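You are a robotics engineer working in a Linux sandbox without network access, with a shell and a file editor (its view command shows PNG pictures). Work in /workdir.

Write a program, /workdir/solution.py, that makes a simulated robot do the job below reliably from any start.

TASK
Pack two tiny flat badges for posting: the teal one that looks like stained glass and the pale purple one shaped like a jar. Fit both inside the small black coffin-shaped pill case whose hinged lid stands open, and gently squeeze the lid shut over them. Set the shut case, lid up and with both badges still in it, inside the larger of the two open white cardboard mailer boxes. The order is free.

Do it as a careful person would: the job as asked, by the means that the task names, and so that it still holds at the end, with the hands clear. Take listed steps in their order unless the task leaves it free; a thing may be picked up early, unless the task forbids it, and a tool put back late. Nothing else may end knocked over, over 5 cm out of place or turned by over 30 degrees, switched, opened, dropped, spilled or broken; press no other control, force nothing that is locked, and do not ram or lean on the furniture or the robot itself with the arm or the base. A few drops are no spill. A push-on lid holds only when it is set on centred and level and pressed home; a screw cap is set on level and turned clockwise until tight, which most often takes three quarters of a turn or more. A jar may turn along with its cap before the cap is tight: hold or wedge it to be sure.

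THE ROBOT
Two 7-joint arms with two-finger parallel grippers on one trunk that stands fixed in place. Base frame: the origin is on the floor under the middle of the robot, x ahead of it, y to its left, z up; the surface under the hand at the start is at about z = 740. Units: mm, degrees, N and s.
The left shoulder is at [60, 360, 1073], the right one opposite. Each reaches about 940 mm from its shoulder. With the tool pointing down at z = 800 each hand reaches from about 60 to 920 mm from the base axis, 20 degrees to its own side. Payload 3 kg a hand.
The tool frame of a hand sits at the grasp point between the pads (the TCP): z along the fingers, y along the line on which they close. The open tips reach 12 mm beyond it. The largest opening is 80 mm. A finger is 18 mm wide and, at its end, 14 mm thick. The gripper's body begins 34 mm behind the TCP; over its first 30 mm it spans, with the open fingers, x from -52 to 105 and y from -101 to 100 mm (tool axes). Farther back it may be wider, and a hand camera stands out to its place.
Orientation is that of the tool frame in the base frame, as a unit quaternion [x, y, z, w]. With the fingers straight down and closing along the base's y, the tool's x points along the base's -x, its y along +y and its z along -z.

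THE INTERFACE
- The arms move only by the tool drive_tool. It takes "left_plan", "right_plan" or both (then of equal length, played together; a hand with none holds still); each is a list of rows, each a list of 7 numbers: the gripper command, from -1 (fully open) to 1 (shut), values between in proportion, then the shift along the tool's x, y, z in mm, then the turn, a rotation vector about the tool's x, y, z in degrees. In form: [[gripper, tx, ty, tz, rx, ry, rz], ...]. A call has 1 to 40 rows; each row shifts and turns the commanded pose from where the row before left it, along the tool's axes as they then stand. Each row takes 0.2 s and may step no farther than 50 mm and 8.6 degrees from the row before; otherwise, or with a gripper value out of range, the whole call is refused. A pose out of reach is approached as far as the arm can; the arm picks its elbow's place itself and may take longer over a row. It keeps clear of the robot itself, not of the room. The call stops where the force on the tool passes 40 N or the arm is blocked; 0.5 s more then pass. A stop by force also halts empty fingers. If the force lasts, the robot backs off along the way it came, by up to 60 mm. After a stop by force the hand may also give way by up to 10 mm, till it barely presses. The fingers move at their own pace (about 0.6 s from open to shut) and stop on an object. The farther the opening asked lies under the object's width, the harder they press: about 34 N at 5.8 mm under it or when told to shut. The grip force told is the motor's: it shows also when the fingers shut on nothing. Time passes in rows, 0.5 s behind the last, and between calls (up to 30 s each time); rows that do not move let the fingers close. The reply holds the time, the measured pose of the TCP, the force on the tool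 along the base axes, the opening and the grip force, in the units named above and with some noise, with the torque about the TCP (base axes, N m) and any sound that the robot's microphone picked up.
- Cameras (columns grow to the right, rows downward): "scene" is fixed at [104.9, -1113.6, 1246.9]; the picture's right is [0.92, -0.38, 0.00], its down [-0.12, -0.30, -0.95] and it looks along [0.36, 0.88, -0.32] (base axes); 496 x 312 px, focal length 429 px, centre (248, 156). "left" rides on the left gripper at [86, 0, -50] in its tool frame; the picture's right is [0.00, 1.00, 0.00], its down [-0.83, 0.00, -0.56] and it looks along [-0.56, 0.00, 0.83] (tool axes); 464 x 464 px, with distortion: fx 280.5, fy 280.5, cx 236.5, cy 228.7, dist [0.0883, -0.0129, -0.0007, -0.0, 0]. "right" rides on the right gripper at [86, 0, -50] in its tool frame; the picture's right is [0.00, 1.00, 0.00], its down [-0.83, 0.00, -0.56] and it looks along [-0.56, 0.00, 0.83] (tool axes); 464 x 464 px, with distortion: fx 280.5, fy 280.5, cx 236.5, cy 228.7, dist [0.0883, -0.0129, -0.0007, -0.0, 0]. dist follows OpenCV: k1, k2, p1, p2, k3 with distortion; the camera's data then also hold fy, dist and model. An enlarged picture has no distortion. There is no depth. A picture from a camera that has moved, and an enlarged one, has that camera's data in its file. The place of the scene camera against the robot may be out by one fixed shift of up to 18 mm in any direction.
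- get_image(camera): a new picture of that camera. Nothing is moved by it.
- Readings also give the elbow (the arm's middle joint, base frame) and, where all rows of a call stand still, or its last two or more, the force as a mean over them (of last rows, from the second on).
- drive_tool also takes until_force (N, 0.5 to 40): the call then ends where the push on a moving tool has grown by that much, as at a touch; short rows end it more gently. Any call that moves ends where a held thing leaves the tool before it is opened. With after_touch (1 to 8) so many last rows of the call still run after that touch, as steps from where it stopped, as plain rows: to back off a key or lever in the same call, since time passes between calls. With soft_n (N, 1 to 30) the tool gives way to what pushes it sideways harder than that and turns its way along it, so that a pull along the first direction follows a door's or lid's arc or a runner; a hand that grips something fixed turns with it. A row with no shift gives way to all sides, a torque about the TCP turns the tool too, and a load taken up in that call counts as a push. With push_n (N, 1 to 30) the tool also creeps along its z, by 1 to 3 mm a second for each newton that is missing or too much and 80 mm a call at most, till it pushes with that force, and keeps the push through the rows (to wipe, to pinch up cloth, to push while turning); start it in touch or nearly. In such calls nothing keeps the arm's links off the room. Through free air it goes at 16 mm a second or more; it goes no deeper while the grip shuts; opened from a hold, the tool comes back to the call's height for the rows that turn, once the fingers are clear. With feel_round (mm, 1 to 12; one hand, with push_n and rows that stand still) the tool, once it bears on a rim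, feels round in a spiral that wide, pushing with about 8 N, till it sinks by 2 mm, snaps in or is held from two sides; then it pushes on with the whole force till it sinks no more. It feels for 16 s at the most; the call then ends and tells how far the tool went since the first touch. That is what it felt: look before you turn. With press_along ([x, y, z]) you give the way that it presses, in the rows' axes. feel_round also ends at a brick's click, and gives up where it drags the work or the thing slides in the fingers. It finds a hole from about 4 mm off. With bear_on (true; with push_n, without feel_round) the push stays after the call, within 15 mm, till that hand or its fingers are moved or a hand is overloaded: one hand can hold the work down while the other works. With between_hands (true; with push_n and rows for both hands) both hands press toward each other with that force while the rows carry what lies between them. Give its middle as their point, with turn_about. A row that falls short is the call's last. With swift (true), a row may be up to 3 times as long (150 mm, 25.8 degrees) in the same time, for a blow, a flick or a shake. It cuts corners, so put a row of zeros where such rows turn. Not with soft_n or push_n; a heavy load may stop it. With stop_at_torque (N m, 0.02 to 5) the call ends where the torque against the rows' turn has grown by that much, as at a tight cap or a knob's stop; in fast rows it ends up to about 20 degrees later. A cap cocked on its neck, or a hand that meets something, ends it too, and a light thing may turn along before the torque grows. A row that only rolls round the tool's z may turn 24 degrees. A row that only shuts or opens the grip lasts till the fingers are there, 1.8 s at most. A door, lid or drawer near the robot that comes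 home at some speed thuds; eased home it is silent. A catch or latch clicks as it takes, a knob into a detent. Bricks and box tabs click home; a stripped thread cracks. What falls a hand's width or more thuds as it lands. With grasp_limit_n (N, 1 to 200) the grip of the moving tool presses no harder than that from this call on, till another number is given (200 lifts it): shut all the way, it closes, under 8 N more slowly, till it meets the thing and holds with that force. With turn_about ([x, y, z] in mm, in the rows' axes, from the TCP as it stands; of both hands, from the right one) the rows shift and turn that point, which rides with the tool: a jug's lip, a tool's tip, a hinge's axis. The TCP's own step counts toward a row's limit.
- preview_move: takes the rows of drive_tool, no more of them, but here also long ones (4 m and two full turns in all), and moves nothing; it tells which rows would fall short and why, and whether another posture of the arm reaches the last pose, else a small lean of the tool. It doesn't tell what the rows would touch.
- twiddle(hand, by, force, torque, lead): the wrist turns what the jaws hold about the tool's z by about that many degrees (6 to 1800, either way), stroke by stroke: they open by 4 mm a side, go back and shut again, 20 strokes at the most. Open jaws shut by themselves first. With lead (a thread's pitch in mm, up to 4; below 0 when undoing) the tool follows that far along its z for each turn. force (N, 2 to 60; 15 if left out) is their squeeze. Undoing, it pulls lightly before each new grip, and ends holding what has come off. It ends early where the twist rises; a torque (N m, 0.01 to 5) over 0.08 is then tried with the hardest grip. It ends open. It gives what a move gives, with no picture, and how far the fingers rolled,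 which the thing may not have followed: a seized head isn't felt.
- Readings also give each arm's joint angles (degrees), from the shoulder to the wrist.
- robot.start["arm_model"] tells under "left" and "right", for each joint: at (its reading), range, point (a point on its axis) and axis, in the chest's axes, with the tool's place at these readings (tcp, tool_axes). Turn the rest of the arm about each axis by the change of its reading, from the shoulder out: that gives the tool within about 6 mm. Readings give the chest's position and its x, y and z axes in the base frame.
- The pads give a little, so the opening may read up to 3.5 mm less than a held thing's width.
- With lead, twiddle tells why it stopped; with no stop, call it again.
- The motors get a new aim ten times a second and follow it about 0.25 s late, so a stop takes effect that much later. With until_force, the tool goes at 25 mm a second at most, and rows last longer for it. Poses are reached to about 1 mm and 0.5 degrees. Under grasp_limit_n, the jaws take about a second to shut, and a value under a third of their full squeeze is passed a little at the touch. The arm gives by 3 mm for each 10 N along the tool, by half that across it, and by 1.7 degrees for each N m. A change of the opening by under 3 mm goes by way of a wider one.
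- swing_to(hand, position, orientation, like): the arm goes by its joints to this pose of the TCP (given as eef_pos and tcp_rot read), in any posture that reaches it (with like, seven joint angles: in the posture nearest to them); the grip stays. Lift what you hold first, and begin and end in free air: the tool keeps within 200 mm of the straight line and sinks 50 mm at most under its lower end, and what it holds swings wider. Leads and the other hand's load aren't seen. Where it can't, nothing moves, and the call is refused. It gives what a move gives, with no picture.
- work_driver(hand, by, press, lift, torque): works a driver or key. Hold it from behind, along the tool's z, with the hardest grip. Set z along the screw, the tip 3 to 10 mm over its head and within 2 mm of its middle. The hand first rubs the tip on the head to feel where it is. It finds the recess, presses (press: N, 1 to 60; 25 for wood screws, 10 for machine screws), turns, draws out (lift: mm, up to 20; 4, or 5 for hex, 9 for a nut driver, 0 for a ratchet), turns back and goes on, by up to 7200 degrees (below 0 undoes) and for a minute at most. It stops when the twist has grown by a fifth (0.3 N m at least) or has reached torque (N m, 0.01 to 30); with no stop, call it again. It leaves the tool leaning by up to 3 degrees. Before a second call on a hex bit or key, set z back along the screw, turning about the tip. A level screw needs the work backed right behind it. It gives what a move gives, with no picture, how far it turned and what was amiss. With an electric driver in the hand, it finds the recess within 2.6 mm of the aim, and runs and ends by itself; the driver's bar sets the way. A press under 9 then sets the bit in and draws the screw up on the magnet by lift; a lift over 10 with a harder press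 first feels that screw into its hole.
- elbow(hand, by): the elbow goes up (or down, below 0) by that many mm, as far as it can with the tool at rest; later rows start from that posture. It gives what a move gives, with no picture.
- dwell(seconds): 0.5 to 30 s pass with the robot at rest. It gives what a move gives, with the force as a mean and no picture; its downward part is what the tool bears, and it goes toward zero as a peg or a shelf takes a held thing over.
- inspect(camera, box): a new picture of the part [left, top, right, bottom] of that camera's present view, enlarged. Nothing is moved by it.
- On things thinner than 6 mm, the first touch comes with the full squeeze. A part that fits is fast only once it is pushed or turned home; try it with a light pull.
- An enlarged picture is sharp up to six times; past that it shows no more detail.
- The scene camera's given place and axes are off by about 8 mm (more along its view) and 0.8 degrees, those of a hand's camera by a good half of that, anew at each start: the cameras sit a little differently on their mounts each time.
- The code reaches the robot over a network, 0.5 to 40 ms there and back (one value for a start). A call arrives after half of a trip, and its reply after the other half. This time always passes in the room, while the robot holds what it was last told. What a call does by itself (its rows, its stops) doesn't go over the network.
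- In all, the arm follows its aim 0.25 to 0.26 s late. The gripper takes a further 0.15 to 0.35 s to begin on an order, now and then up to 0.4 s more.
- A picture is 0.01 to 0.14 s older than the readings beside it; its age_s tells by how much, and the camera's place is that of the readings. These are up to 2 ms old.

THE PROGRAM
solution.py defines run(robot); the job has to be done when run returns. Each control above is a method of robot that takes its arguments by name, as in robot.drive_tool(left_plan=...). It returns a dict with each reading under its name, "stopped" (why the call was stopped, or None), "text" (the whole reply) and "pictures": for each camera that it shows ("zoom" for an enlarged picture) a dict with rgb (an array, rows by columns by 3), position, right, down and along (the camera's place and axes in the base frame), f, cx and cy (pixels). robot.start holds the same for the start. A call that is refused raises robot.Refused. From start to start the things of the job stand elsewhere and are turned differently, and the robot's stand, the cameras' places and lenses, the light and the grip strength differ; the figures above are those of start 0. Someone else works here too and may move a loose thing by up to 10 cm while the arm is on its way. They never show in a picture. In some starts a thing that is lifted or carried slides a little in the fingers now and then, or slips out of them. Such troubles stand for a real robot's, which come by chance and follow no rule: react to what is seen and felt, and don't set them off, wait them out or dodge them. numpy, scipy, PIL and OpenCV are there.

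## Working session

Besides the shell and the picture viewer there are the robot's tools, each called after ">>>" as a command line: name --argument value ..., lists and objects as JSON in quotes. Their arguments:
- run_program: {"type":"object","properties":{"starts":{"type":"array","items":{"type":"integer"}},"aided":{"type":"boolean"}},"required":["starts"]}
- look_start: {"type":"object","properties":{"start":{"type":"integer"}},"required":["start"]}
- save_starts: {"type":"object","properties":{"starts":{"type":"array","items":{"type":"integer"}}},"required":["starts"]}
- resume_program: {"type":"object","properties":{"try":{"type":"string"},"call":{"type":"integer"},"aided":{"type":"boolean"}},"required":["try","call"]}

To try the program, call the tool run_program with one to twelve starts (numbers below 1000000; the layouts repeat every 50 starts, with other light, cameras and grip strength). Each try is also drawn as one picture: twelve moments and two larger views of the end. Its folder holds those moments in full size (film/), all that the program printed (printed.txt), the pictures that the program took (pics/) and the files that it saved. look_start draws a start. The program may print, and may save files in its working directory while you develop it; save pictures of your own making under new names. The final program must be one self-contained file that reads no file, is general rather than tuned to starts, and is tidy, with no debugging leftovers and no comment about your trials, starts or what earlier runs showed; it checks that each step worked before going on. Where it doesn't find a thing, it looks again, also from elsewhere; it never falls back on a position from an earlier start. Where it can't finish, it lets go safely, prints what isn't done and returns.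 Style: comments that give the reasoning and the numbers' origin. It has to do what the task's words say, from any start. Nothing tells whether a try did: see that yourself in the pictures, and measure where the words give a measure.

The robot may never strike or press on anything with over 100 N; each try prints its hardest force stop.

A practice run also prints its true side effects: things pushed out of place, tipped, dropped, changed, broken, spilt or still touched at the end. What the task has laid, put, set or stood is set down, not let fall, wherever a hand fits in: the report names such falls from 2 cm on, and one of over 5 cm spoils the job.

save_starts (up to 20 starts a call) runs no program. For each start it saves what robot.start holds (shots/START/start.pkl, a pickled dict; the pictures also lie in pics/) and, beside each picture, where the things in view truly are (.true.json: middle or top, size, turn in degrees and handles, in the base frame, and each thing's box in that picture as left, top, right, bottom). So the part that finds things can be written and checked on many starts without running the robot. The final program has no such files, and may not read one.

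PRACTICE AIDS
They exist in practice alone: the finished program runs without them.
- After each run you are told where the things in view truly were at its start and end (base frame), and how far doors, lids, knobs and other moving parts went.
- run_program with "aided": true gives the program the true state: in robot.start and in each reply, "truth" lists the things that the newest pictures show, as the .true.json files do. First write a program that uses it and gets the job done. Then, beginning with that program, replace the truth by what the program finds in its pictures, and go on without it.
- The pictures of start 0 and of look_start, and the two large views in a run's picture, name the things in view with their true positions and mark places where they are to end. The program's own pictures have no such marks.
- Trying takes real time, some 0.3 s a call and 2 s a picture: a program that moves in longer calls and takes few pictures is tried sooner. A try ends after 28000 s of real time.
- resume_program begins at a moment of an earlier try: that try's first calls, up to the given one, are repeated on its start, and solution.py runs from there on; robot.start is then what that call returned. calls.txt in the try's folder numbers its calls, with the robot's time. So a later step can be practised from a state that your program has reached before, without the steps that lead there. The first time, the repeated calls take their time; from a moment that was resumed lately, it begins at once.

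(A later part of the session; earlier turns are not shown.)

>>> run_program --starts '[400,401,402,403,404,405,406,407,408,409]'

```text
start 400: the program ran to its end; ended at 298 s after 170 calls; force stops 0; side effects: none; picture: runs/044_start400/film.png
truly, at the start (base frame, mm): stained glass badge middle [462.0, -345.0, 741.0], turned -150.0 degrees; hinged pill case middle [564.0, 122.0, 748.0], turned 1.0 degrees; pill case lid middle [533.0, 121.0, 772.0], turned to 115.0 degrees (shut 0.0, open 115.0); large white mailer box top [700.0, -161.0, 762.0], turned -132.0 degrees; right dust flap of the large white mailer box middle [637.0, -227.0, 844.0], turned to 125.0 degrees (shut 0.0, open 200.0); tuck of the brown mailer box middle [795.0, -334.0, 884.0], turned to 78.0 degrees (shut 0.0, open 90.0); left dust flap of the large white mailer box middle [754.0, -99.0, 848.0], turned to 96.0 degrees (shut 0.0, open 200.0); lid of the large white mailer box middle [622.0, -90.0, 817.0], turned to 192.4 degrees (shut 0.0, open 205.0); large white mailer box middle [700.0, -161.0, 794.0], turned -132.0 degrees; lid of the brown mailer box middle [795.0, -344.0, 834.0], turned to 104.0 degrees (shut 0.0, open 205.0); pen button middle [479.0, 247.0, 746.0], slid to -0.0 (shut 0.0, open 5.0); sealed tube of pins middle [586.0, 267.0, 756.0], turned -65.0 degrees; right dust flap of the brown mailer box middle [728.0, -396.0, 810.0], turned to 96.0 degrees (shut 0.0, open 200.0); tuck of the large white mailer box middle [578.0, -50.0, 806.0], turned to 86.0 degrees (shut 0.0, open 90.0); plush bat middle [677.0, 236.0, 793.0]; bookmark middle [435.0, 223.0, 745.0], turned -90.0 degrees
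truly, at the end (base frame, mm): hinged pill case middle [702.0, -165.0, 770.0], turned -24.0 degrees; pill case lid middle [702.0, -163.0, 781.0], turned to -0.0 degrees (shut 0.0, open 115.0); coffin box lid middle [409.0, 398.0, 782.0], turned -90.0 degrees; printed zip pouch middle [405.0, 556.0, 756.0], its own corners [[348.0, 641.0, 753.0], [320.0, 480.0, 754.0], [498.0, 451.0, 759.0], [507.0, 683.0, 757.0]], 97% lying open; coffin box middle [409.0, 398.0, 759.0], turned -90.0 degrees; key ring middle [454.0, -556.0, 742.0], turned to 0.0 degrees (shut -80.0, open 80.0); cat keychain middle [401.0, -548.0, 742.0], turned -90.0 degrees; ghost earrings on card middle [385.0, 343.0, 747.0], turned -90.0 degrees; oval ghost plaque middle [420.0, -750.0, 742.0], turned -90.0 degrees; rag doll charm middle [492.0, 353.0, 747.0], turned -90.0 degrees; skeleton hand on backing card middle [563.0, 565.0, 743.0], turned -90.0 degrees; postal scale tare button middle [614.0, -605.0, 759.0], slid to -0.0 (shut 0.0, open 2.0); jointed skeleton toy middle [601.0, 375.0, 774.0], turned -90.0 degrees; sticky note pack middle [410.0, 296.0, 744.0], turned -90.0 degrees; zombie charm middle [487.0, 314.0, 741.0], turned -90.0 degrees; skeleton sock middle [417.0, 669.0, 747.0], its own corners [[349.0, 697.0, 741.0], [294.0, 567.0, 738.0], [579.0, 652.0, 747.0], [591.0, 720.0, 742.0]], 100% lying open
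truly, parts that move: pill case lid turns from 0 (shut) to 115 (open) degrees: 115 at the start, 0 to 115 on the way, -0 at the end; right dust flap of the large white mailer box turns from 0 (shut) to 200 (open) degrees: 125 at the start, 125 to 125 on the way, 125 at the end; tuck of the brown mailer box turns from 0 (shut) to 90 (open) degrees: 78 at the start, 78 to 78 on the way, 78 at the end; left dust flap of the large white mailer box turns from 0 (shut) to 200 (open) degrees: 96 at the start, 96 to 96 on the way, 96 at the end; lid of the large white mailer box turns from 0 (shut) to 205 (open) degrees: 192.4 at the start, 192.4 to 192.5 on the way, 192.5 at the end; lid of the brown mailer box turns from 0 (shut) to 205 (open) degrees: 104 at the start, 104 to 104 on the way, 104 at the end; pen button slides from 0 (shut) to 5 (open) mm: -0 at the start, -0 to -0 on the way, -0 at the end; right dust flap of the brown mailer box turns from 0 (shut) to 200 (open) degrees: 96 at the start, 96 to 96 on the way, 96 at the end
Setback: the teal badge is no longer under the hand.
Done.

start 401: the program ran to its end; ended at 259 s after 143 calls; force stops 0; side effects: none; picture: runs/044_start401/film.png
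truly, at the start (base frame, mm): stained glass badge middle [395.0, -326.0, 741.0], turned -151.0 degrees; hinged pill case middle [541.0, 58.0, 748.0], turned 5.0 degrees; skull jar badge middle [357.0, -74.0, 741.0], turned 102.0 degrees; pill case lid middle [510.0, 55.0, 772.0], turned to 115.0 degrees (shut 0.0, open 115.0); large white mailer box top [700.0, -211.0, 762.0], turned -132.0 degrees; right dust flap of the large white mailer box middle [637.0, -277.0, 844.0], turned to 125.0 degrees (shut 0.0, open 200.0); plush bat middle [677.0, 186.0, 793.0]; lid of the large white mailer box middle [622.0, -140.0, 817.0], turned to 192.4 degrees (shut 0.0, open 205.0); sealed tube of pins middle [586.0, 217.0, 756.0], turned -65.0 degrees; string doll middle [608.0, 185.0, 752.0], turned -90.0 degrees; skeleton arm middle [600.0, 275.0, 753.0], turned to 0.8 degrees (shut -45.0, open 45.0); jointed skeleton toy middle [601.0, 325.0, 774.0], turned -90.0 degrees; tuck of the large white mailer box middle [578.0, -100.0, 806.0], turned to 86.0 degrees (shut 0.0, open 90.0); wrapped planner middle [617.0, 277.0, 746.0], turned -90.0 degrees; skeleton leg middle [542.0, 286.0, 753.0], turned to 9.3 degrees (shut -45.0, open 45.0); left dust flap of the large white mailer box middle [754.0, -149.0, 848.0], turned to 96.0 degrees (shut 0.0, open 200.0)
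truly, at the end (base frame, mm): hinged pill case middle [704.0, -214.0, 770.0], turned -26.0 degrees; pill case lid middle [704.0, -212.0, 781.0], turned to -0.0 degrees (shut 0.0, open 115.0); coffin box lid middle [409.0, 348.0, 782.0], turned -90.0 degrees; cat keychain middle [401.0, -598.0, 742.0], turned -90.0 degrees; key ring middle [454.0, -606.0, 742.0], turned to 0.0 degrees (shut -80.0, open 80.0); coffin box middle [409.0, 348.0, 759.0], turned -90.0 degrees; postage stamp badge middle [500.0, -500.0, 741.0], turned -90.0 degrees; postal scale tare button middle [614.0, -655.0, 759.0], slid to -0.0 (shut 0.0, open 2.0); power key of the postal scale middle [614.0, -545.0, 759.0], slid to -0.0 (shut 0.0, open 2.0); ghost earrings on card middle [385.0, 293.0, 747.0], turned -90.0 degrees; oval ghost plaque middle [420.0, -800.0, 742.0], turned -90.0 degrees; rag doll charm middle [492.0, 303.0, 747.0], turned -90.0 degrees; skeleton leg middle [538.0, 311.0, 754.0], turned to -15.0 degrees (shut -45.0, open 45.0); jointed skeleton toy middle [601.0, 325.0, 774.0], turned -90.0 degrees; skeleton leg middle [542.0, 286.0, 753.0], turned to 9.3 degrees (shut -45.0, open 45.0); printed pumpkin middle [605.0, -770.0, 767.0], turned -90.0 degrees
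truly, parts that move: pill case lid turns from 0 (shut) to 115 (open) degrees: 115 at the start, 0 to 115 on the way, -0 at the end; right dust flap of the large white mailer box turns from 0 (shut) to 200 (open) degrees: 125 at the start, 125 to 125 on the way, 125 at the end; lid of the large white mailer box turns from 0 (shut) to 205 (open) degrees: 192.4 at the start, 192.4 to 192.5 on the way, 192.5 at the end; skeleton arm turns from -45 (shut) to 45 (open) degrees: 0.8 at the start, 0.8 to 0.8 on the way, 0.8 at the end; tuck of the large white mailer box turns from 0 (shut) to 90 (open) degrees: 86 at the start, 86 to 86 on the way, 86 at the end; skeleton leg turns from -45 (shut) to 45 (open) degrees: 9.3 at the start, 9.3 to 9.3 on the way, 9.3 at the end; left dust flap of the large white mailer box turns from 0 (shut) to 200 (open) degrees: 96 at the start, 96 to 96 on the way, 96 at the end; skeleton arm turns from -45 (shut) to 45 (open) degrees: 0.8 at the start, 0.8 to 0.8 on the way, 0.8 at the end
Done.

start 402: the program ran to its end; ended at 231 s after 136 calls; force stops 0; side effects: none; picture: runs/044_start402/film.png
truly, at the start (base frame, mm): hinged pill case middle [636.0, 86.0, 748.0], turned 180.0 degrees; skull jar badge middle [439.0, -206.0, 741.0], turned -8.0 degrees; pill case lid middle [667.0, 87.0, 772.0], turned to 115.0 degrees (shut 0.0, open 115.0); large white mailer box top [750.0, -211.0, 762.0], turned -132.0 degrees; right dust flap of the large white mailer box middle [687.0, -277.0, 844.0], turned to 125.0 degrees (shut 0.0, open 200.0); lid of the large white mailer box middle [672.0, -140.0, 817.0], turned to 192.4 degrees (shut 0.0, open 205.0); tuck of the large white mailer box middle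 [628.0, -100.0, 806.0], turned to 86.0 degrees (shut 0.0, open 90.0); jointed skeleton toy middle [651.0, 325.0, 774.0], turned -90.0 degrees; skeleton leg middle [592.0, 286.0, 753.0], turned to 9.3 degrees (shut -45.0, open 45.0); skeleton leg middle [588.0, 311.0, 754.0], turned to -15.0 degrees (shut -45.0, open 45.0); plush bat middle [727.0, 186.0, 793.0]; sealed tube of pins middle [636.0, 217.0, 756.0], turned -65.0 degrees; skeleton arm middle [650.0, 275.0, 753.0], turned to 0.8 degrees (shut -45.0, open 45.0); coffin box lid middle [459.0, 348.0, 782.0], turned -90.0 degrees; skeleton arm middle [647.0, 351.0, 756.0], turned to 0.0 degrees (shut -45.0, open 45.0); rag doll charm middle [542.0, 303.0, 747.0], turned -90.0 degrees
truly, at the end (base frame, mm): hinged pill case middle [755.0, -203.0, 770.0], turned 155.0 degrees; pill case lid middle [756.0, -205.0, 781.0], turned to -0.0 degrees (shut 0.0, open 115.0); coffin box lid middle [459.0, 348.0, 782.0], turned -90.0 degrees; printed zip pouch middle [455.0, 506.0, 756.0], its own corners [[398.0, 591.0, 753.0], [370.0, 430.0, 754.0], [548.0, 401.0, 759.0], [557.0, 633.0, 757.0]], 97% lying open; cat keychain middle [451.0, -598.0, 742.0], turned -90.0 degrees; key ring middle [504.0, -606.0, 742.0], turned to 0.0 degrees (shut -80.0, open 80.0); coffin box middle [459.0, 348.0, 759.0], turned -90.0 degrees; ghost earrings on card middle [435.0, 293.0, 747.0], turned -90.0 degrees; postage stamp badge middle [550.0, -500.0, 741.0], turned -90.0 degrees; oval ghost plaque middle [470.0, -800.0, 742.0], turned -90.0 degrees; skeleton hand on backing card middle [613.0, 514.0, 743.0], turned -90.0 degrees; potion bottle ornament middle [597.0, 378.0, 748.0], turned -90.0 degrees; potion bottle ornament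 middle [603.0, 394.0, 744.0], turned -90.0 degrees; rag doll charm middle [542.0, 303.0, 747.0], turned -90.0 degrees; potion bottle ornament middle [635.0, 382.0, 746.0], turned -90.0 degrees; skeleton leg middle [588.0, 311.0, 754.0], turned to -15.0 degrees (shut -45.0, open 45.0)
truly, parts that move: pill case lid turns from 0 (shut) to 115 (open) degrees: 115 at the start, -0 to 115 on the way, -0 at the end; right dust flap of the large white mailer box turns from 0 (shut) to 200 (open) degrees: 125 at the start, 125 to 125 on the way, 125 at the end; lid of the large white mailer box turns from 0 (shut) to 205 (open) degrees: 192.4 at the start, 192.4 to 192.6 on the way, 192.6 at the end; tuck of the large white mailer box turns from 0 (shut) to 90 (open) degrees: 86 at the start, 86 to 86 on the way, 86 at the end; skeleton leg turns from -45 (shut) to 45 (open) degrees: 9.3 at the start, 9.3 to 9.3 on the way, 9.3 at the end; skeleton leg turns from -45 (shut) to 45 (open) degrees: -15 at the start, -15 to -15 on the way, -15 at the end; skeleton arm turns from -45 (shut) to 45 (open) degrees: 0.8 at the start, 0.8 to 0.8 on the way, 0.8 at the end; skeleton arm turns from -45 (shut) to 45 (open) degrees: 0 at the start, 0 to 0 on the way, 0 at the end
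Done.

start 403: the program ran to its end; ended at 352 s after 199 calls; force stops 0; side effects: none; picture: runs/044_start403/film.png
truly, at the start (base frame, mm): stained glass badge middle [530.0, -320.0, 741.0], turned -175.0 degrees; hinged pill case middle [628.0, 120.0, 748.0], turned -58.0 degrees; skull jar badge middle [432.0, -6.0, 741.0], turned -11.0 degrees; pill case lid middle [611.0, 146.0, 772.0], turned to 115.0 degrees (shut 0.0, open 115.0); large white mailer box top [750.0, -161.0, 762.0], turned -132.0 degrees; heart box lid middle [420.0, 81.0, 786.0], turned -90.0 degrees; right dust flap of the large white mailer box middle [687.0, -227.0, 844.0], turned to 125.0 degrees (shut 0.0, open 200.0); bookmark middle [485.0, 223.0, 745.0], turned -90.0 degrees; key ring middle [448.0, 190.0, 742.0], turned to -0.1 degrees (shut -80.0, open 80.0); spider pen middle [456.0, 252.0, 747.0], turned -95.0 degrees; lid of the large white mailer box middle [672.0, -90.0, 817.0], turned to 192.4 degrees (shut 0.0, open 205.0); pen button middle [529.0, 247.0, 746.0], slid to -0.0 (shut 0.0, open 5.0); feather page marker middle [454.0, 229.0, 741.0], turned -90.0 degrees; feather page marker middle [452.0, 234.0, 742.0], turned -90.0 degrees; feather page marker middle [451.0, 237.0, 743.0], turned -90.0 degrees; tuck of the large white mailer box middle [628.0, -50.0, 806.0], turned to 86.0 degrees (shut 0.0, open 90.0)
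truly, at the end (base frame, mm): stained glass badge middle [762.0, -153.0, 766.0], turned -44.0 degrees; hinged pill case middle [757.0, -163.0, 770.0], turned -25.0 degrees; skull jar badge middle [767.0, -153.0, 769.0], turned -17.0 degrees; pill case lid middle [757.0, -161.0, 781.0], turned to -0.0 degrees (shut 0.0, open 115.0); coffin box lid middle [459.0, 398.0, 782.0], turned -90.0 degrees; printed zip pouch middle [455.0, 556.0, 756.0], its own corners [[398.0, 641.0, 753.0], [370.0, 480.0, 754.0], [548.0, 451.0, 759.0], [557.0, 683.0, 757.0]], 97% lying open; coffin box middle [459.0, 398.0, 759.0], turned -90.0 degrees; cat keychain middle [451.0, -548.0, 742.0], turned -90.0 degrees; key ring middle [504.0, -556.0, 742.0], turned to 0.0 degrees (shut -80.0, open 80.0); ghost earrings on card middle [435.0, 343.0, 747.0], turned -90.0 degrees; oval ghost plaque middle [470.0, -750.0, 742.0], turned -90.0 degrees; rag doll charm middle [542.0, 353.0, 747.0], turned -90.0 degrees; potion bottle ornament middle [597.0, 428.0, 748.0], turned -90.0 degrees; sticky note pack middle [460.0, 296.0, 744.0], turned -90.0 degrees; skeleton leg middle [588.0, 361.0, 754.0], turned to -15.0 degrees (shut -45.0, open 45.0); skeleton sock middle [467.0, 669.0, 747.0], its own corners [[399.0, 697.0, 741.0], [344.0, 567.0, 738.0], [629.0, 652.0, 747.0], [641.0, 720.0, 742.0]], 100% lying open
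truly, parts that move: pill case lid turns from 0 (shut) to 115 (open) degrees: 115 at the start, -0 to 115 on the way, -0 at the end; right dust flap of the large white mailer box turns from 0 (shut) to 200 (open) degrees: 125 at the start, 125 to 125 on the way, 125 at the end; key ring turns from -80 (shut) to 80 (open) degrees: -0.1 at the start, -0.1 to 0 on the way, 0 at the end; lid of the large white mailer box turns from 0 (shut) to 205 (open) degrees: 192.4 at the start, 192.4 to 192.5 on the way, 192.5 at the end; pen button slides from 0 (shut) to 5 (open) mm: -0 at the start, -0 to -0 on the way, -0 at the end; tuck of the large white mailer box turns from 0 (shut) to 90 (open) degrees: 86 at the start, 86 to 86 on the way, 86 at the end; skeleton leg turns from -45 (shut) to 45 (open) degrees: -15 at the start, -15 to 9.3 on the way, -15 at the end; key ring turns from -80 (shut) to 80 (open) degrees: 0 at the start, 0 to 0 on the way, 0 at the end
Setback: the jar badge is not where it was.
Done.

start 404: the program ran to its end; ended at 338 s after 188 calls; force stops 0; side effects: none; picture: runs/044_start404/film.png
truly, at the start (base frame, mm): stained glass badge middle [317.0, -95.0, 741.0], turned 165.0 degrees; hinged pill case middle [511.0, 116.0, 748.0], turned 8.0 degrees; skull jar badge middle [402.0, -67.0, 741.0], turned -77.0 degrees; pill case lid middle [481.0, 111.0, 772.0], turned to 115.0 degrees (shut 0.0, open 115.0); large white mailer box top [700.0, -161.0, 762.0], turned -132.0 degrees; right dust flap of the large white mailer box middle [637.0, -227.0, 844.0], turned to 125.0 degrees (shut 0.0, open 200.0); lid of the large white mailer box middle [622.0, -90.0, 817.0], turned to 192.4 degrees (shut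 0.0, open 205.0); left dust flap of the large white mailer box middle [754.0, -99.0, 848.0], turned to 96.0 degrees (shut 0.0, open 200.0); tuck of the large white mailer box middle [578.0, -50.0, 806.0], turned to 86.0 degrees (shut 0.0, open 90.0); large white mailer box middle [700.0, -161.0, 794.0], turned -132.0 degrees; gridded measuring board middle [664.0, -135.0, 752.0], turned -85.0 degrees; tuck of the brown mailer box middle [795.0, -334.0, 884.0], turned to 78.0 degrees (shut 0.0, open 90.0); sealed tube of pins middle [586.0, 267.0, 756.0], turned -65.0 degrees; plush bat middle [677.0, 236.0, 793.0]; skeleton leg middle [542.0, 336.0, 753.0], turned to 9.3 degrees (shut -45.0, open 45.0); pen button middle [479.0, 247.0, 746.0], slid to -0.0 (shut 0.0, open 5.0)
truly, at the end (base frame, mm): hinged pill case middle [704.0, -165.0, 770.0], turned -25.0 degrees; pill case lid middle [704.0, -163.0, 781.0], turned to -0.0 degrees (shut 0.0, open 115.0); coffin box lid middle [409.0, 398.0, 782.0], turned -90.0 degrees; printed zip pouch middle [405.0, 556.0, 756.0], its own corners [[348.0, 641.0, 753.0], [320.0, 480.0, 754.0], [498.0, 451.0, 759.0], [507.0, 683.0, 757.0]], 97% lying open; coffin box middle [409.0, 398.0, 759.0], turned -90.0 degrees; key ring middle [454.0, -556.0, 742.0], turned to 0.0 degrees (shut -80.0, open 80.0); cat keychain middle [401.0, -548.0, 742.0], turned -90.0 degrees; potion bottle ornament middle [547.0, 428.0, 748.0], turned -90.0 degrees; ghost earrings on card middle [385.0, 343.0, 747.0], turned -90.0 degrees; oval ghost plaque middle [420.0, -750.0, 742.0], turned -90.0 degrees; rag doll charm middle [492.0, 353.0, 747.0], turned -90.0 degrees; skeleton hand on backing card middle [563.0, 565.0, 743.0], turned -90.0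 degrees; postal scale tare button middle [614.0, -605.0, 759.0], slid to -0.0 (shut 0.0, open 2.0); jointed skeleton toy middle [601.0, 375.0, 774.0], turned -90.0 degrees; back long flap of the tall grey carton middle [622.0, 786.0, 976.0], turned to 91.0 degrees (shut 0.0, open 200.0); sticky note pack middle [410.0, 296.0, 744.0], turned -90.0 degrees
truly, parts that move: pill case lid turns from 0 (shut) to 115 (open) degrees: 115 at the start, 0 to 115 on the way, -0 at the end; right dust flap of the large white mailer box turns from 0 (shut) to 200 (open) degrees: 125 at the start, 125 to 125 on the way, 125 at the end; lid of the large white mailer box turns from 0 (shut) to 205 (open) degrees: 192.4 at the start, 192.4 to 192.7 on the way, 192.7 at the end; left dust flap of the large white mailer box turns from 0 (shut) to 200 (open) degrees: 96 at the start, 96 to 96 on the way, 96 at the end; tuck of the large white mailer box turns from 0 (shut) to 90 (open) degrees: 86 at the start, 86 to 86 on the way, 86 at the end; tuck of the brown mailer box turns from 0 (shut) to 90 (open) degrees: 78 at the start, 78 to 78 on the way, 78 at the end; skeleton leg turns from -45 (shut) to 45 (open) degrees: 9.3 at the start, -15 to 9.3 on the way, -15 at the end; pen button slides from 0 (shut) to 5 (open) mm: -0 at the start, -0 to -0 on the way, -0 at the end
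Done.

start 405: the program ran to its end; ended at 340 s after 188 calls; force stops 1, the hardest at 40 N; side effects: none; picture: runs/044_start405/film.png
truly, at the start (base frame, mm): stained glass badge middle [324.0, -185.0, 741.0], turned -104.0 degrees; hinged pill case middle [517.0, 89.0, 748.0], turned -41.0 degrees; skull jar badge middle [398.0, -30.0, 741.0], turned -137.0 degrees; pill case lid middle [493.0, 109.0, 772.0], turned to 115.0 degrees (shut 0.0, open 115.0); large white mailer box top [700.0, -161.0, 762.0], turned -132.0 degrees; right dust flap of the large white mailer box middle [637.0, -227.0, 844.0], turned to 125.0 degrees (shut 0.0, open 200.0); plush bat middle [677.0, 236.0, 793.0]; lid of the large white mailer box middle [622.0, -90.0, 817.0], turned to 192.4 degrees (shut 0.0, open 205.0); tuck of the brown mailer box middle [795.0, -334.0, 884.0], turned to 78.0 degrees (shut 0.0, open 90.0); left dust flap of the large white mailer box middle [754.0, -99.0, 848.0], turned to 96.0 degrees (shut 0.0, open 200.0); string doll middle [608.0, 235.0, 752.0], turned -90.0 degrees; sealed tube of pins middle [586.0, 267.0, 756.0], turned -65.0 degrees; melting skull figurine middle [743.0, 86.0, 800.0], turned -90.0 degrees; large white mailer box middle [700.0, -161.0, 794.0], turned -132.0 degrees; tuck of the large white mailer box middle [578.0, -50.0, 806.0], turned to 86.0 degrees (shut 0.0, open 90.0); skeleton arm middle [600.0, 325.0, 753.0], turned to 0.8 degrees (shut -45.0, open 45.0)
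truly, at the end (base frame, mm): hinged pill case middle [705.0, -163.0, 770.0], turned -25.0 degrees; pill case lid middle [705.0, -161.0, 781.0], turned to -0.0 degrees (shut 0.0, open 115.0); coffin box lid middle [409.0, 398.0, 782.0], turned -90.0 degrees; printed zip pouch middle [405.0, 556.0, 756.0], its own corners [[348.0, 641.0, 753.0], [320.0, 480.0, 754.0], [498.0, 451.0, 759.0], [507.0, 683.0, 757.0]], 97% lying open; coffin box middle [409.0, 398.0, 759.0], turned -90.0 degrees; key ring middle [454.0, -556.0, 742.0], turned to 0.0 degrees (shut -80.0, open 80.0); cat keychain middle [401.0, -548.0, 742.0], turned -90.0 degrees; ghost earrings on card middle [385.0, 343.0, 747.0], turned -90.0 degrees; oval ghost plaque middle [420.0, -750.0, 742.0], turned -90.0 degrees; skeleton hand on backing card middle [563.0, 565.0, 743.0], turned -90.0 degrees; postal scale tare button middle [614.0, -605.0, 759.0], slid to -0.0 (shut 0.0, open 2.0); jointed skeleton toy middle [601.0, 375.0, 774.0], turned -90.0 degrees; back long flap of the tall grey carton middle [622.0, 786.0, 976.0], turned to 91.0 degrees (shut 0.0, open 200.0); sticky note pack middle [410.0, 296.0, 744.0], turned -90.0 degrees; skeleton sock middle [417.0, 669.0, 747.0], its own corners [[349.0, 697.0, 741.0], [294.0, 567.0, 738.0], [579.0, 652.0, 747.0], [591.0, 720.0, 742.0]], 100% lying open; printed pumpkin middle [605.0, -720.0, 767.0], turned -90.0 degrees
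truly, parts that move: pill case lid turns from 0 (shut) to 115 (open) degrees: 115 at the start, 0 to 115 on the way, -0 at the end; right dust flap of the large white mailer box turns from 0 (shut) to 200 (open) degrees: 125 at the start, 125 to 125 on the way, 125 at the end; lid of the large white mailer box turns from 0 (shut) to 205 (open) degrees: 192.4 at the start, 192.4 to 192.5 on the way, 192.5 at the end; tuck of the brown mailer box turns from 0 (shut) to 90 (open) degrees: 78 at the start, 78 to 78 on the way, 78 at the end; left dust flap of the large white mailer box turns from 0 (shut) to 200 (open) degrees: 96 at the start, 96 to 96 on the way, 96 at the end; tuck of the large white mailer box turns from 0 (shut) to 90 (open) degrees: 86 at the start, 86 to 86 on the way, 86 at the end; skeleton arm turns from -45 (shut) to 45 (open) degrees: 0.8 at the start, 0 to 0.8 on the way, 0 at the end; skeleton leg turns from -45 (shut) to 45 (open) degrees: 9.3 at the start, -15 to 9.3 on the way, 9.3 at the end
Done.

start 406: the program ran to its end; ended at 429 s after 237 calls; force stops 0; side effects: none; picture: runs/044_start406/film.png
truly, at the start (base frame, mm): stained glass badge middle [341.0, 12.0, 741.0], turned -106.0 degrees; hinged pill case middle [554.0, 178.0, 748.0], turned -94.0 degrees; skull jar badge middle [392.0, -49.0, 741.0], turned 22.0 degrees; pill case lid middle [555.0, 209.0, 772.0], turned to 115.0 degrees (shut 0.0, open 115.0); large white mailer box top [700.0, -111.0, 762.0], turned -132.0 degrees; right dust flap of the large white mailer box middle [637.0, -177.0, 844.0], turned to 125.0 degrees (shut 0.0, open 200.0); lid of the large white mailer box middle [622.0, -40.0, 817.0], turned to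 192.4 degrees (shut 0.0, open 205.0); tuck of the large white mailer box middle [578.0, 0.0, 806.0], turned to 86.0 degrees (shut 0.0, open 90.0); large white mailer box middle [700.0, -111.0, 794.0], turned -132.0 degrees; left dust flap of the large white mailer box middle [754.0, -49.0, 848.0], turned to 96.0 degrees (shut 0.0, open 200.0); jointed skeleton toy middle [601.0, 425.0, 774.0], turned -90.0 degrees; gridded measuring board middle [664.0, -85.0, 752.0], turned -85.0 degrees; skeleton leg middle [538.0, 411.0, 754.0], turned to -15.0 degrees (shut -45.0, open 45.0); skeleton leg middle [542.0, 386.0, 753.0], turned to 9.3 degrees (shut -45.0, open 45.0); plush bat middle [677.0, 286.0, 793.0]; skeleton arm middle [600.0, 375.0, 753.0], turned to 0.8 degrees (shut -45.0, open 45.0)
truly, at the end (base frame, mm): stained glass badge middle [705.0, -107.0, 766.0], turned 152.0 degrees; hinged pill case middle [703.0, -116.0, 770.0], turned -26.0 degrees; skull jar badge middle [704.0, -107.0, 769.0], turned 165.0 degrees; pill case lid middle [702.0, -114.0, 781.0], turned to -0.0 degrees (shut 0.0, open 115.0); coffin box lid middle [409.0, 448.0, 782.0], turned -90.0 degrees; coffin box middle [409.0, 448.0, 759.0], turned -90.0 degrees; ghost earrings on card middle [385.0, 393.0, 747.0], turned -90.0 degrees; oval ghost plaque middle [420.0, -700.0, 742.0], turned -90.0 degrees; printed zip pouch middle [405.0, 606.0, 756.0], its own corners [[348.0, 691.0, 753.0], [320.0, 530.0, 754.0], [498.0, 501.0, 759.0], [507.0, 733.0, 757.0]], 97% lying open; rag doll charm middle [492.0, 403.0, 747.0], turned -90.0 degrees; potion bottle ornament middle [547.0, 478.0, 748.0], turned -90.0 degrees; key ring middle [454.0, -506.0, 742.0], turned to 0.0 degrees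 (shut -80.0, open 80.0); cat keychain middle [401.0, -498.0, 742.0], turned -90.0 degrees; sticky note pack middle [410.0, 346.0, 744.0], turned -90.0 degrees; zombie charm middle [487.0, 364.0, 741.0], turned -90.0 degrees; jointed skeleton toy middle [601.0, 425.0, 774.0], turned -90.0 degrees
truly, parts that move: pill case lid turns from 0 (shut) to 115 (open) degrees: 115 at the start, 0 to 115 on the way, -0 at the end; right dust flap of the large white mailer box turns from 0 (shut) to 200 (open) degrees: 125 at the start, 125 to 125 on the way, 125 at the end; lid of the large white mailer box turns from 0 (shut) to 205 (open) degrees: 192.4 at the start, 192.4 to 192.4 on the way, 192.4 at the end; tuck of the large white mailer box turns from 0 (shut) to 90 (open) degrees: 86 at the start, 86 to 86 on the way, 86 at the end; left dust flap of the large white mailer box turns from 0 (shut) to 200 (open) degrees: 96 at the start, 96 to 96 on the way, 96 at the end; skeleton leg turns from -45 (shut) to 45 (open) degrees: -15 at the start, -15 to -15 on the way, -15 at the end; skeleton leg turns from -45 (shut) to 45 (open) degrees: 9.3 at the start, 9.3 to 9.3 on the way, 9.3 at the end; skeleton arm turns from -45 (shut) to 45 (open) degrees: 0.8 at the start, 0.8 to 0.8 on the way, 0.8 at the end
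Setback: the teal badge is no longer under the hand.
Setback: the jar badge slipped out of the fingers.
Setback: the teal badge has slid in the fingers.
Done.

start 407: the program ran to its end; ended at 429 s after 239 calls; force stops 0; side effects: none; picture: runs/044_start407/film.png
truly, at the start (base frame, mm): stained glass badge middle [416.0, -423.0, 741.0], turned -27.0 degrees; hinged pill case middle [718.0, 64.0, 748.0], turned 69.0 degrees; skull jar badge middle [635.0, 52.0, 741.0], turned -173.0 degrees; pill case lid middle [708.0, 35.0, 772.0], turned to 115.0 degrees (shut 0.0, open 115.0); large white mailer box top [800.0, -210.0, 762.0], turned -132.0 degrees; skeleton leg middle [642.0, 286.0, 753.0], turned to 9.3 degrees (shut -45.0, open 45.0); sealed tube of pins middle [685.0, 217.0, 756.0], turned -65.0 degrees; jointed skeleton toy middle [701.0, 325.0, 774.0], turned -90.0 degrees; plush bat middle [777.0, 186.0, 793.0]; skeleton leg middle [638.0, 311.0, 754.0], turned to -15.0 degrees (shut -45.0, open 45.0); skeleton arm middle [700.0, 275.0, 753.0], turned to 0.8 degrees (shut -45.0, open 45.0); rag doll charm middle [592.0, 303.0, 747.0], turned -90.0 degrees; zombie charm middle [586.0, 264.0, 741.0], turned -90.0 degrees; wrapped planner middle [717.0, 277.0, 746.0], turned -90.0 degrees; pen button middle [579.0, 197.0, 746.0], slid to -0.0 (shut 0.0, open 5.0); skull charm middle [571.0, 235.0, 743.0], turned -90.0 degrees
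truly, at the end (base frame, mm): hinged pill case middle [803.0, -202.0, 770.0], turned 153.0 degrees; pill case lid middle [804.0, -204.0, 781.0], turned to -0.0 degrees (shut 0.0, open 115.0); coffin box lid middle [509.0, 348.0, 782.0], turned -90.0 degrees; printed zip pouch middle [504.0, 506.0, 756.0], its own corners [[448.0, 591.0, 753.0], [420.0, 430.0, 754.0], [598.0, 401.0, 759.0], [607.0, 633.0, 757.0]], 97% lying open; cat keychain middle [501.0, -598.0, 742.0], turned -90.0 degrees; coffin box middle [509.0, 348.0, 759.0], turned -90.0 degrees; key ring middle [555.0, -606.0, 742.0], turned to 0.0 degrees (shut -80.0, open 80.0); ghost earrings on card middle [485.0, 293.0, 747.0], turned -90.0 degrees; oval ghost plaque middle [520.0, -800.0, 742.0], turned -90.0 degrees; postage stamp badge middle [600.0, -500.0, 741.0], turned -90.0 degrees; potion bottle ornament middle [647.0, 378.0, 748.0], turned -90.0 degrees; skeleton hand on backing card middle [663.0, 515.0, 743.0], turned -90.0 degrees; rag doll charm middle [592.0, 303.0, 747.0], turned -90.0 degrees; potion bottle ornament middle [652.0, 394.0, 744.0], turned -90.0 degrees; sticky note pack middle [510.0, 246.0, 744.0], turned -90.0 degrees; potion bottle ornament middle [685.0, 382.0, 746.0], turned -90.0 degrees
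truly, parts that move: pill case lid turns from 0 (shut) to 115 (open) degrees: 115 at the start, 0 to 115 on the way, -0 at the end; skeleton leg turns from -45 (shut) to 45 (open) degrees: 9.3 at the start, 9.3 to 9.3 on the way, 9.3 at the end; skeleton leg turns from -45 (shut) to 45 (open) degrees: -15 at the start, -15 to -15 on the way, -15 at the end; skeleton arm turns from -45 (shut) to 45 (open) degrees: 0.8 at the start, 0.8 to 0.8 on the way, 0.8 at the end; pen button slides from 0 (shut) to 5 (open) mm: -0 at the start, -0 to -0 on the way, -0 at the end; key ring turns from -80 (shut) to 80 (open) degrees: 0 at the start, -0.1 to 0 on the way, 0 at the end; tuck of the large white mailer box turns from 0 (shut) to 90 (open) degrees: 86 at the start, 86 to 86 on the way, 86 at the end; key ring turns from -80 (shut) to 80 (open) degrees: -0.1 at the start, -0.1 to -0.1 on the way, -0.1 at the end
Setback: the pill case is not where it was.
Setback: the pill case slipped out of the fingers.
Setback: the pill case is not where it was.
Done.

start 408: the program ran to its end; ended at 395 s after 213 calls; force stops 0; side effects: none; picture: runs/044_start408/film.png
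truly, at the start (base frame, mm): stained glass badge middle [489.0, -360.0, 741.0], turned 33.0 degrees; hinged pill case middle [653.0, 181.0, 748.0], turned 39.0 degrees; pill case lid middle [629.0, 161.0, 772.0], turned to 115.0 degrees (shut 0.0, open 115.0); large white mailer box top [800.0, -110.0, 762.0], turned -132.0 degrees; right dust flap of the large white mailer box middle [737.0, -177.0, 844.0], turned to 125.0 degrees (shut 0.0, open 200.0); lid of the large white mailer box middle [722.0, -40.0, 817.0], turned to 192.4 degrees (shut 0.0, open 205.0); tuck of the large white mailer box middle [678.0, 1.0, 806.0], turned to 86.0 degrees (shut 0.0, open 90.0); large white mailer box middle [800.0, -110.0, 794.0], turned -132.0 degrees; left dust flap of the large white mailer box middle [854.0, -48.0, 848.0], turned to 96.0 degrees (shut 0.0, open 200.0); gridded measuring board middle [764.0, -84.0, 752.0], turned -85.0 degrees; coffin box lid middle [509.0, 448.0, 782.0], turned -90.0 degrees; tuck of the brown mailer box middle [895.0, -284.0, 884.0], turned to 78.0 degrees (shut 0.0, open 90.0); small coffin box lid middle [735.0, -339.0, 772.0], turned -90.0 degrees; pen button middle [579.0, 297.0, 746.0], slid to -0.0 (shut 0.0, open 5.0); spider pen middle [506.0, 302.0, 747.0], turned -95.0 degrees; skull charm middle [571.0, 335.0, 743.0], turned -90.0 degrees
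truly, at the end (base frame, mm): hinged pill case middle [813.0, -102.0, 770.0], turned -28.0 degrees; pill case lid middle [812.0, -100.0, 781.0], turned to -0.0 degrees (shut 0.0, open 115.0); coffin box lid middle [509.0, 448.0, 782.0], turned -90.0 degrees; coffin box middle [509.0, 448.0, 759.0], turned -90.0 degrees; ghost earrings on card middle [485.0, 393.0, 747.0], turned -90.0 degrees; printed zip pouch middle [504.0, 606.0, 756.0], its own corners [[448.0, 691.0, 753.0], [420.0, 530.0, 754.0], [598.0, 501.0, 759.0], [607.0, 733.0, 757.0]], 97% lying open; oval ghost plaque middle [520.0, -700.0, 742.0], turned -90.0 degrees; cat keychain middle [501.0, -498.0, 742.0], turned -90.0 degrees; sticky note pack middle [510.0, 346.0, 744.0], turned -90.0 degrees; key ring middle [555.0, -506.0, 742.0], turned to 0.0 degrees (shut -80.0, open 80.0); rag doll charm middle [592.0, 403.0, 747.0], turned -90.0 degrees; spider pen middle [506.0, 302.0, 747.0], turned -95.0 degrees; zombie charm middle [586.0, 364.0, 741.0], turned -90.0 degrees; potion bottle ornament middle [647.0, 478.0, 748.0], turned -90.0 degrees; bookmark middle [535.0, 273.0, 745.0], turned -90.0 degrees; skeleton sock middle [517.0, 719.0, 747.0], its own corners [[449.0, 748.0, 741.0], [394.0, 617.0, 738.0], [678.0, 702.0, 747.0], [691.0, 770.0, 742.0]], 100% lying open
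truly, parts that move: pill case lid turns from 0 (shut) to 115 (open) degrees: 115 at the start, 0 to 115 on the way, -0 at the end; right dust flap of the large white mailer box turns from 0 (shut) to 200 (open) degrees: 125 at the start, 125 to 125 on the way, 125 at the end; lid of the large white mailer box turns from 0 (shut) to 205 (open) degrees: 192.4 at the start, 192.4 to 192.5 on the way, 192.5 at the end; tuck of the large white mailer box turns from 0 (shut) to 90 (open) degrees: 86 at the start, 86 to 86 on the way, 86 at the end; left dust flap of the large white mailer box turns from 0 (shut) to 200 (open) degrees: 96 at the start, 96 to 96 on the way, 96 at the end; tuck of the brown mailer box turns from 0 (shut) to 90 (open) degrees: 78 at the start, 78 to 78 on the way, 78 at the end; pen button slides from 0 (shut) to 5 (open) mm: -0 at the start, -0 to -0 on the way, -0 at the end; skeleton leg turns from -45 (shut) to 45 (open) degrees: 9.3 at the start, 9.3 to 9.3 on the way, 9.3 at the end
Setback: the pill case is no longer under the hand.
Setback: the pill case is not where it was.
Setback: the pill case is not where it was.
Setback: the pill case is not where it was.
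Setback: the pill case is not where it was.
Setback: the pill case is not where it was.
Setback: the pill case is not where it was.
Setback: the right hand did not get to [814. -94. 937.].
Done.

start 409: the program ran to its end; ended at 340 s after 197 calls; force stops 0; side effects: none; picture: runs/044_start409/film.png
truly, at the start (base frame, mm): hinged pill case middle [570.0, 124.0, 748.0], turned -90.0 degrees; skull jar badge middle [516.0, 102.0, 741.0], turned 90.0 degrees; pill case lid middle [570.0, 155.0, 772.0], turned to 115.0 degrees (shut 0.0, open 115.0); large white mailer box top [750.0, -111.0, 762.0], turned -132.0 degrees; right dust flap of the large white mailer box middle [687.0, -177.0, 844.0], turned to 125.0 degrees (shut 0.0, open 200.0); spider pen middle [456.0, 302.0, 747.0], turned -95.0 degrees; bookmark middle [485.0, 273.0, 745.0], turned -90.0 degrees; feather page marker middle [451.0, 287.0, 743.0], turned -90.0 degrees; feather page marker middle [452.0, 284.0, 742.0], turned -90.0 degrees; feather page marker middle [454.0, 279.0, 741.0], turned -90.0 degrees; key ring middle [448.0, 240.0, 742.0], turned to -0.1 degrees (shut -80.0, open 80.0); sticky note pack middle [460.0, 346.0, 744.0], turned -90.0 degrees; heart box lid middle [420.0, 131.0, 786.0], turned -90.0 degrees; pen button middle [529.0, 297.0, 746.0], slid to -0.0 (shut 0.0, open 5.0); skull charm middle [521.0, 334.0, 743.0], turned -90.0 degrees; web heart keychain middle [392.0, 227.0, 742.0], turned -90.0 degrees
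truly, at the end (base frame, mm): hinged pill case middle [757.0, -107.0, 770.0], turned -31.0 degrees; pill case lid middle [756.0, -105.0, 781.0], turned to -0.0 degrees (shut 0.0, open 115.0); coffin box lid middle [459.0, 448.0, 782.0], turned -90.0 degrees; coffin box middle [459.0, 448.0, 759.0], turned -90.0 degrees; ghost earrings on card middle [435.0, 393.0, 747.0], turned -90.0 degrees; oval ghost plaque middle [470.0, -700.0, 742.0], turned -90.0 degrees; printed zip pouch middle [455.0, 606.0, 756.0], its own corners [[398.0, 691.0, 753.0], [370.0, 530.0, 754.0], [548.0, 501.0, 759.0], [557.0, 733.0, 757.0]], 97% lying open; cat keychain middle [451.0, -498.0, 742.0], turned -90.0 degrees; sticky note pack middle [460.0, 346.0, 744.0], turned -90.0 degrees; rag doll charm middle [542.0, 403.0, 747.0], turned -90.0 degrees; key ring middle [504.0, -506.0, 742.0], turned to 0.0 degrees (shut -80.0, open 80.0); skeleton leg middle [588.0, 411.0, 754.0], turned to -15.0 degrees (shut -45.0, open 45.0); potion bottle ornament middle [597.0, 478.0, 748.0], turned -90.0 degrees; zombie charm middle [537.0, 364.0, 741.0], turned -90.0 degrees; spider pen middle [456.0, 302.0, 747.0], turned -95.0 degrees; skull charm middle [521.0, 334.0, 743.0], turned -90.0 degrees
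truly, parts that move: pill case lid turns from 0 (shut) to 115 (open) degrees: 115 at the start, 0 to 115 on the way, -0 at the end; right dust flap of the large white mailer box turns from 0 (shut) to 200 (open) degrees: 125 at the start, 125 to 125 on the way, 125 at the end; key ring turns from -80 (shut) to 80 (open) degrees: -0.1 at the start, -0.1 to 0 on the way, 0 at the end; pen button slides from 0 (shut) to 5 (open) mm: -0 at the start, -0 to -0 on the way, -0 at the end; skeleton leg turns from -45 (shut) to 45 (open) degrees: -15 at the start, -15 to -15 on the way, -15 at the end; tuck of the large white mailer box turns from 0 (shut) to 90 (open) degrees: 86 at the start, 86 to 86 on the way, 86 at the end; lid of the large white mailer box turns from 0 (shut) to 205 (open) degrees: 192.4 at the start, 192.4 to 192.5 on the way, 192.5 at the end; key ring turns from -80 (shut) to 80 (open) degrees: 0 at the start, 0 to 0 on the way, 0 at the end
Setback: the pill case is no longer under the hand.
Done.
```

```bash
cd /workdir && python3 dev/ver.py 044; cat dev/ver.py; ls runs/044_start408 runs/044_start408/pics | head -80 | tr '\n' ' '
```

```text
"""Per run: the open case just before the last squeeze, the shut case after it, and the last picture."""
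import sys, glob, os, json
import numpy as np, cv2
tiles = []
for d in sorted(glob.glob(f'runs/{sys.argv[1]}_start*'), key=lambda s: int(s.split('start')[1])):
    calls = [l.split() for l in open(d + '/calls.txt')]
    kinds = [c[3] for c in calls]; t = [float(c[1]) for c in calls]
    shots = [i for i, k in enumerate(kinds) if k == 'get_image']
    pics = sorted(p for p in glob.glob(d + '/pics/*.png') if not os.path.basename(p).startswith('000'))
    assert len(pics) == len(shots), (d, len(pics), len(shots))
    sq = [n for n in range(1, len(shots) - 1) if shots[n + 1] - shots[n] >= 10
          and np.diff(t[shots[n] + 1:shots[n + 1]]).max() < 3.2 and np.median(np.diff(t[shots[n] + 1:shots[n + 1]])) < 2.2
          and shots[n] - shots[n - 1] == 2]
    row = []
    for p in ([pics[sq[-1]], pics[sq[-1] + 1]] if sq else [None, None]) + [pics[-1]]:
        if p is None:
            row.append(np.zeros((210, 210, 3), np.uint8)); continue
        im = cv2.imread(p)
        if not row: im = im[70:330, 106:366]
        elif len(row) == 1: im = im[30:330, 86:386]
        im = np.uint8(255 * (im / 255.) ** 0.8)
        row.append(cv2.resize(im, (210, 210), interpolation=cv2.INTER_AREA))
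    cv2.putText(row[0], d.split('start')[1], (2, 16), 0, 0.6, (0, 255, 0), 2)
    tiles.append(np.hstack(row))
while len(tiles) % 2: tiles.append(np.zeros_like(tiles[0]))
cv2.imwrite('tmp/ver.png', np.vstack([np.hstack(tiles[i:i + 2]) for i in range(0, len(tiles), 2)]))
runs/044_start408: calls.txt film film.png pics printed.txt solution.py  runs/044_start408/pics: 000_left.json 000_left.png 000_right.json 000_right.png 000_scene.json 000_scene.png 010_left.json 010_left.png 012_left.json 012_left.png 014_left.json 014_left.png 017_left.json 017_left.png 019_left.json 019_left.png 021_left.json 021_left.png 024_left.json 024_left.png 026_left.json 026_left.png 028_left.json 028_left.png 031_left.json 031_left.png 035_right.json 035_right.png 037_right.json 037_right.png 039_right.json 039_right.png 041_right.json 041_right.png 044_right.json 044_right.png 046_right.json 046_right.png 048_right.json 048_right.png 051_right.json 051_right.png 053_right.json 053_right.png 055_right.json 055_right.png 058_right.json 058_right.png 063_left.json 063_left.png 065_left.json 065_left.png 069_left.json 069_left.png 072_left.json 072_left.png 076_left.json 076_left.png 080_left.json 080_left.png 082_left.json 082_left.png 092_left.json 092_left.png 099_right.json 099_right.png 102_right.json 102_right.png 109_right.json 109_right.png 113_right.json 
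```

View /workdir/tmp/ver.png

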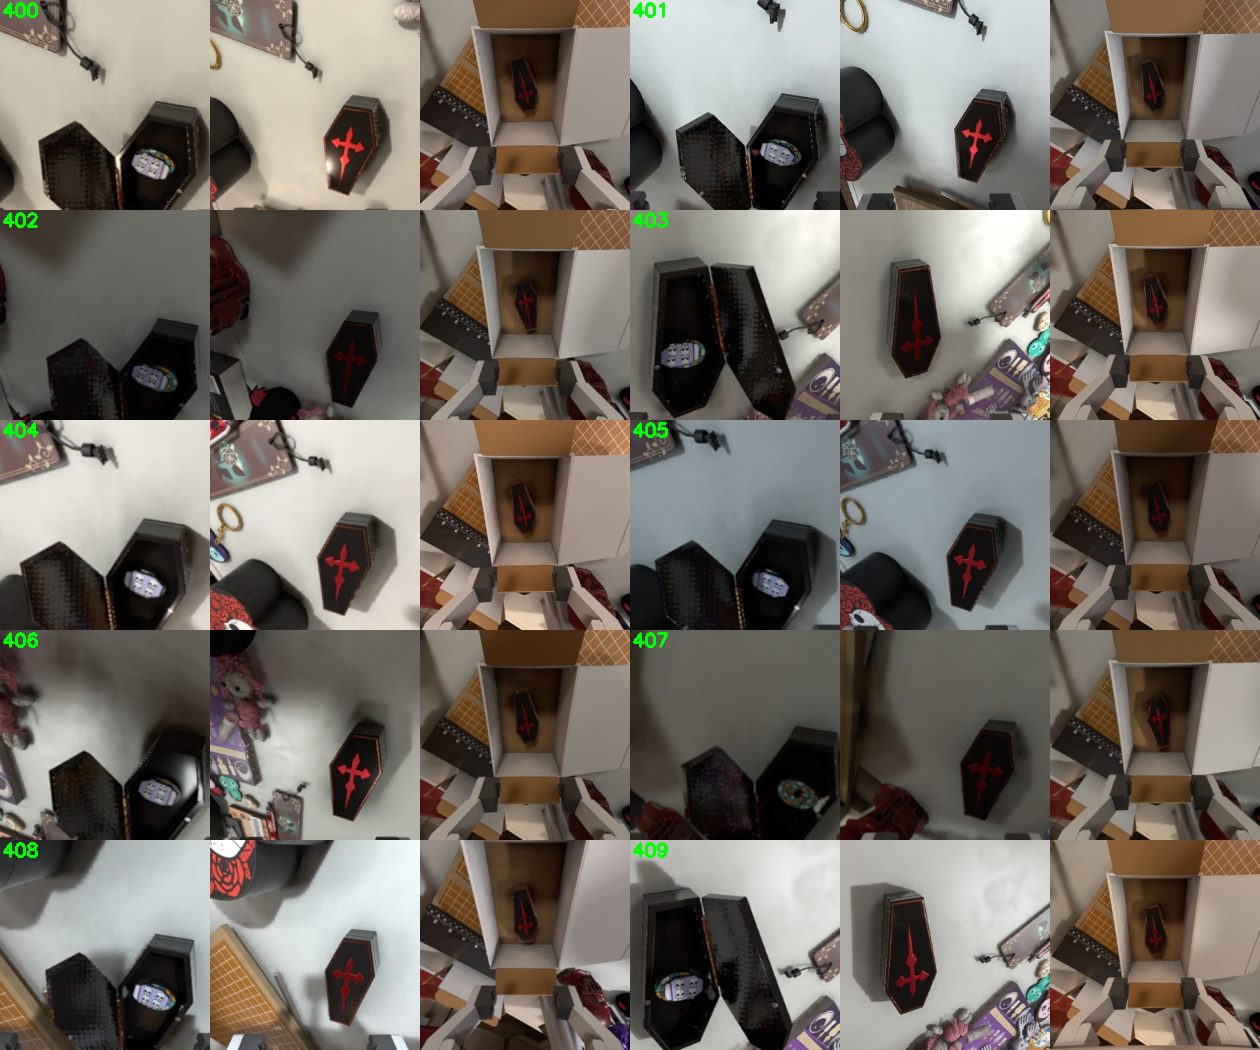

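```bash
cd /workdir && python3 - <<'EOF'
import glob,json,cv2,numpy as np,os
def sheet(d,nums,sz=200,crop=None):
    t=[]
    for p in sorted(glob.glob(d+'/pics/*.png')):
        n=int(os.path.basename(p)[:3])
        if n in nums:
            im=cv2.imread(p); im=np.uint8(255*(im/255.)**0.75)
            if crop: im=im[crop[0]:crop[1],crop[2]:crop[3]]
            im=cv2.resize(im,(sz,sz),interpolation=cv2.INTER_AREA); cv2.putText(im,d[-3:]+':'+os.path.basename(p)[:5],(2,14),0,.5,(0,255,0),1); t.append(im)
    return t
for s in (404,407,408):
    d=f'runs/044_start{s}'
    print(s,[(int(os.path.basename(p)[:3]),os.path.basename(p)[4]) for p in sorted(glob.glob(d+'/pics/*.png')) if int(os.path.basename(p)[:3])>58].__repr__().replace(', \'','').replace('\')','').replace('(',''))
t=sheet('runs/044_start408',range(140,215))
while len(t)%7: t.append(np.zeros_like(t[0]))
cv2.imwrite('tmp/m.png',np.vstack([np.hstack(t[i:i+7]) for i in range(0,len(t),7)]))
EOF
```

```text
404 [64r, 66r, 76r, 88r, 92r, 95r, 99r, 101r, 108r, 112r, 114r, 121r, 133r, 136r, 140r, 143r, 145r, 152r, 156r, 158r, 165r, 172l, 174l, 186l, 193r, 195r, 205r, 207r, 215r]
407 [63r, 65r, 75r, 79r, 81r, 91r, 95r, 97r, 104r, 108r, 110r, 117r, 129r, 133r, 136r, 139r, 142r, 148r, 153r, 155r, 162r, 165r, 167r, 180r, 183r, 190l, 193l, 197l, 203r, 206r, 216l, 219l, 222l, 229r, 235l, 238l, 242l, 248r, 250r, 260r, 262r, 270r]
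408 [63l, 65l, 69l, 72l, 76l, 80l, 82l, 92l, 99r, 102r, 109r, 113r, 115r, 122r, 138l, 141l, 144l, 148l, 150l, 157l, 160l, 162l, 169l, 172l, 174l, 187l, 193r, 197r, 200r, 203r, 207r, 210r, 213r, 216r, 233r, 235r, 242r]
```

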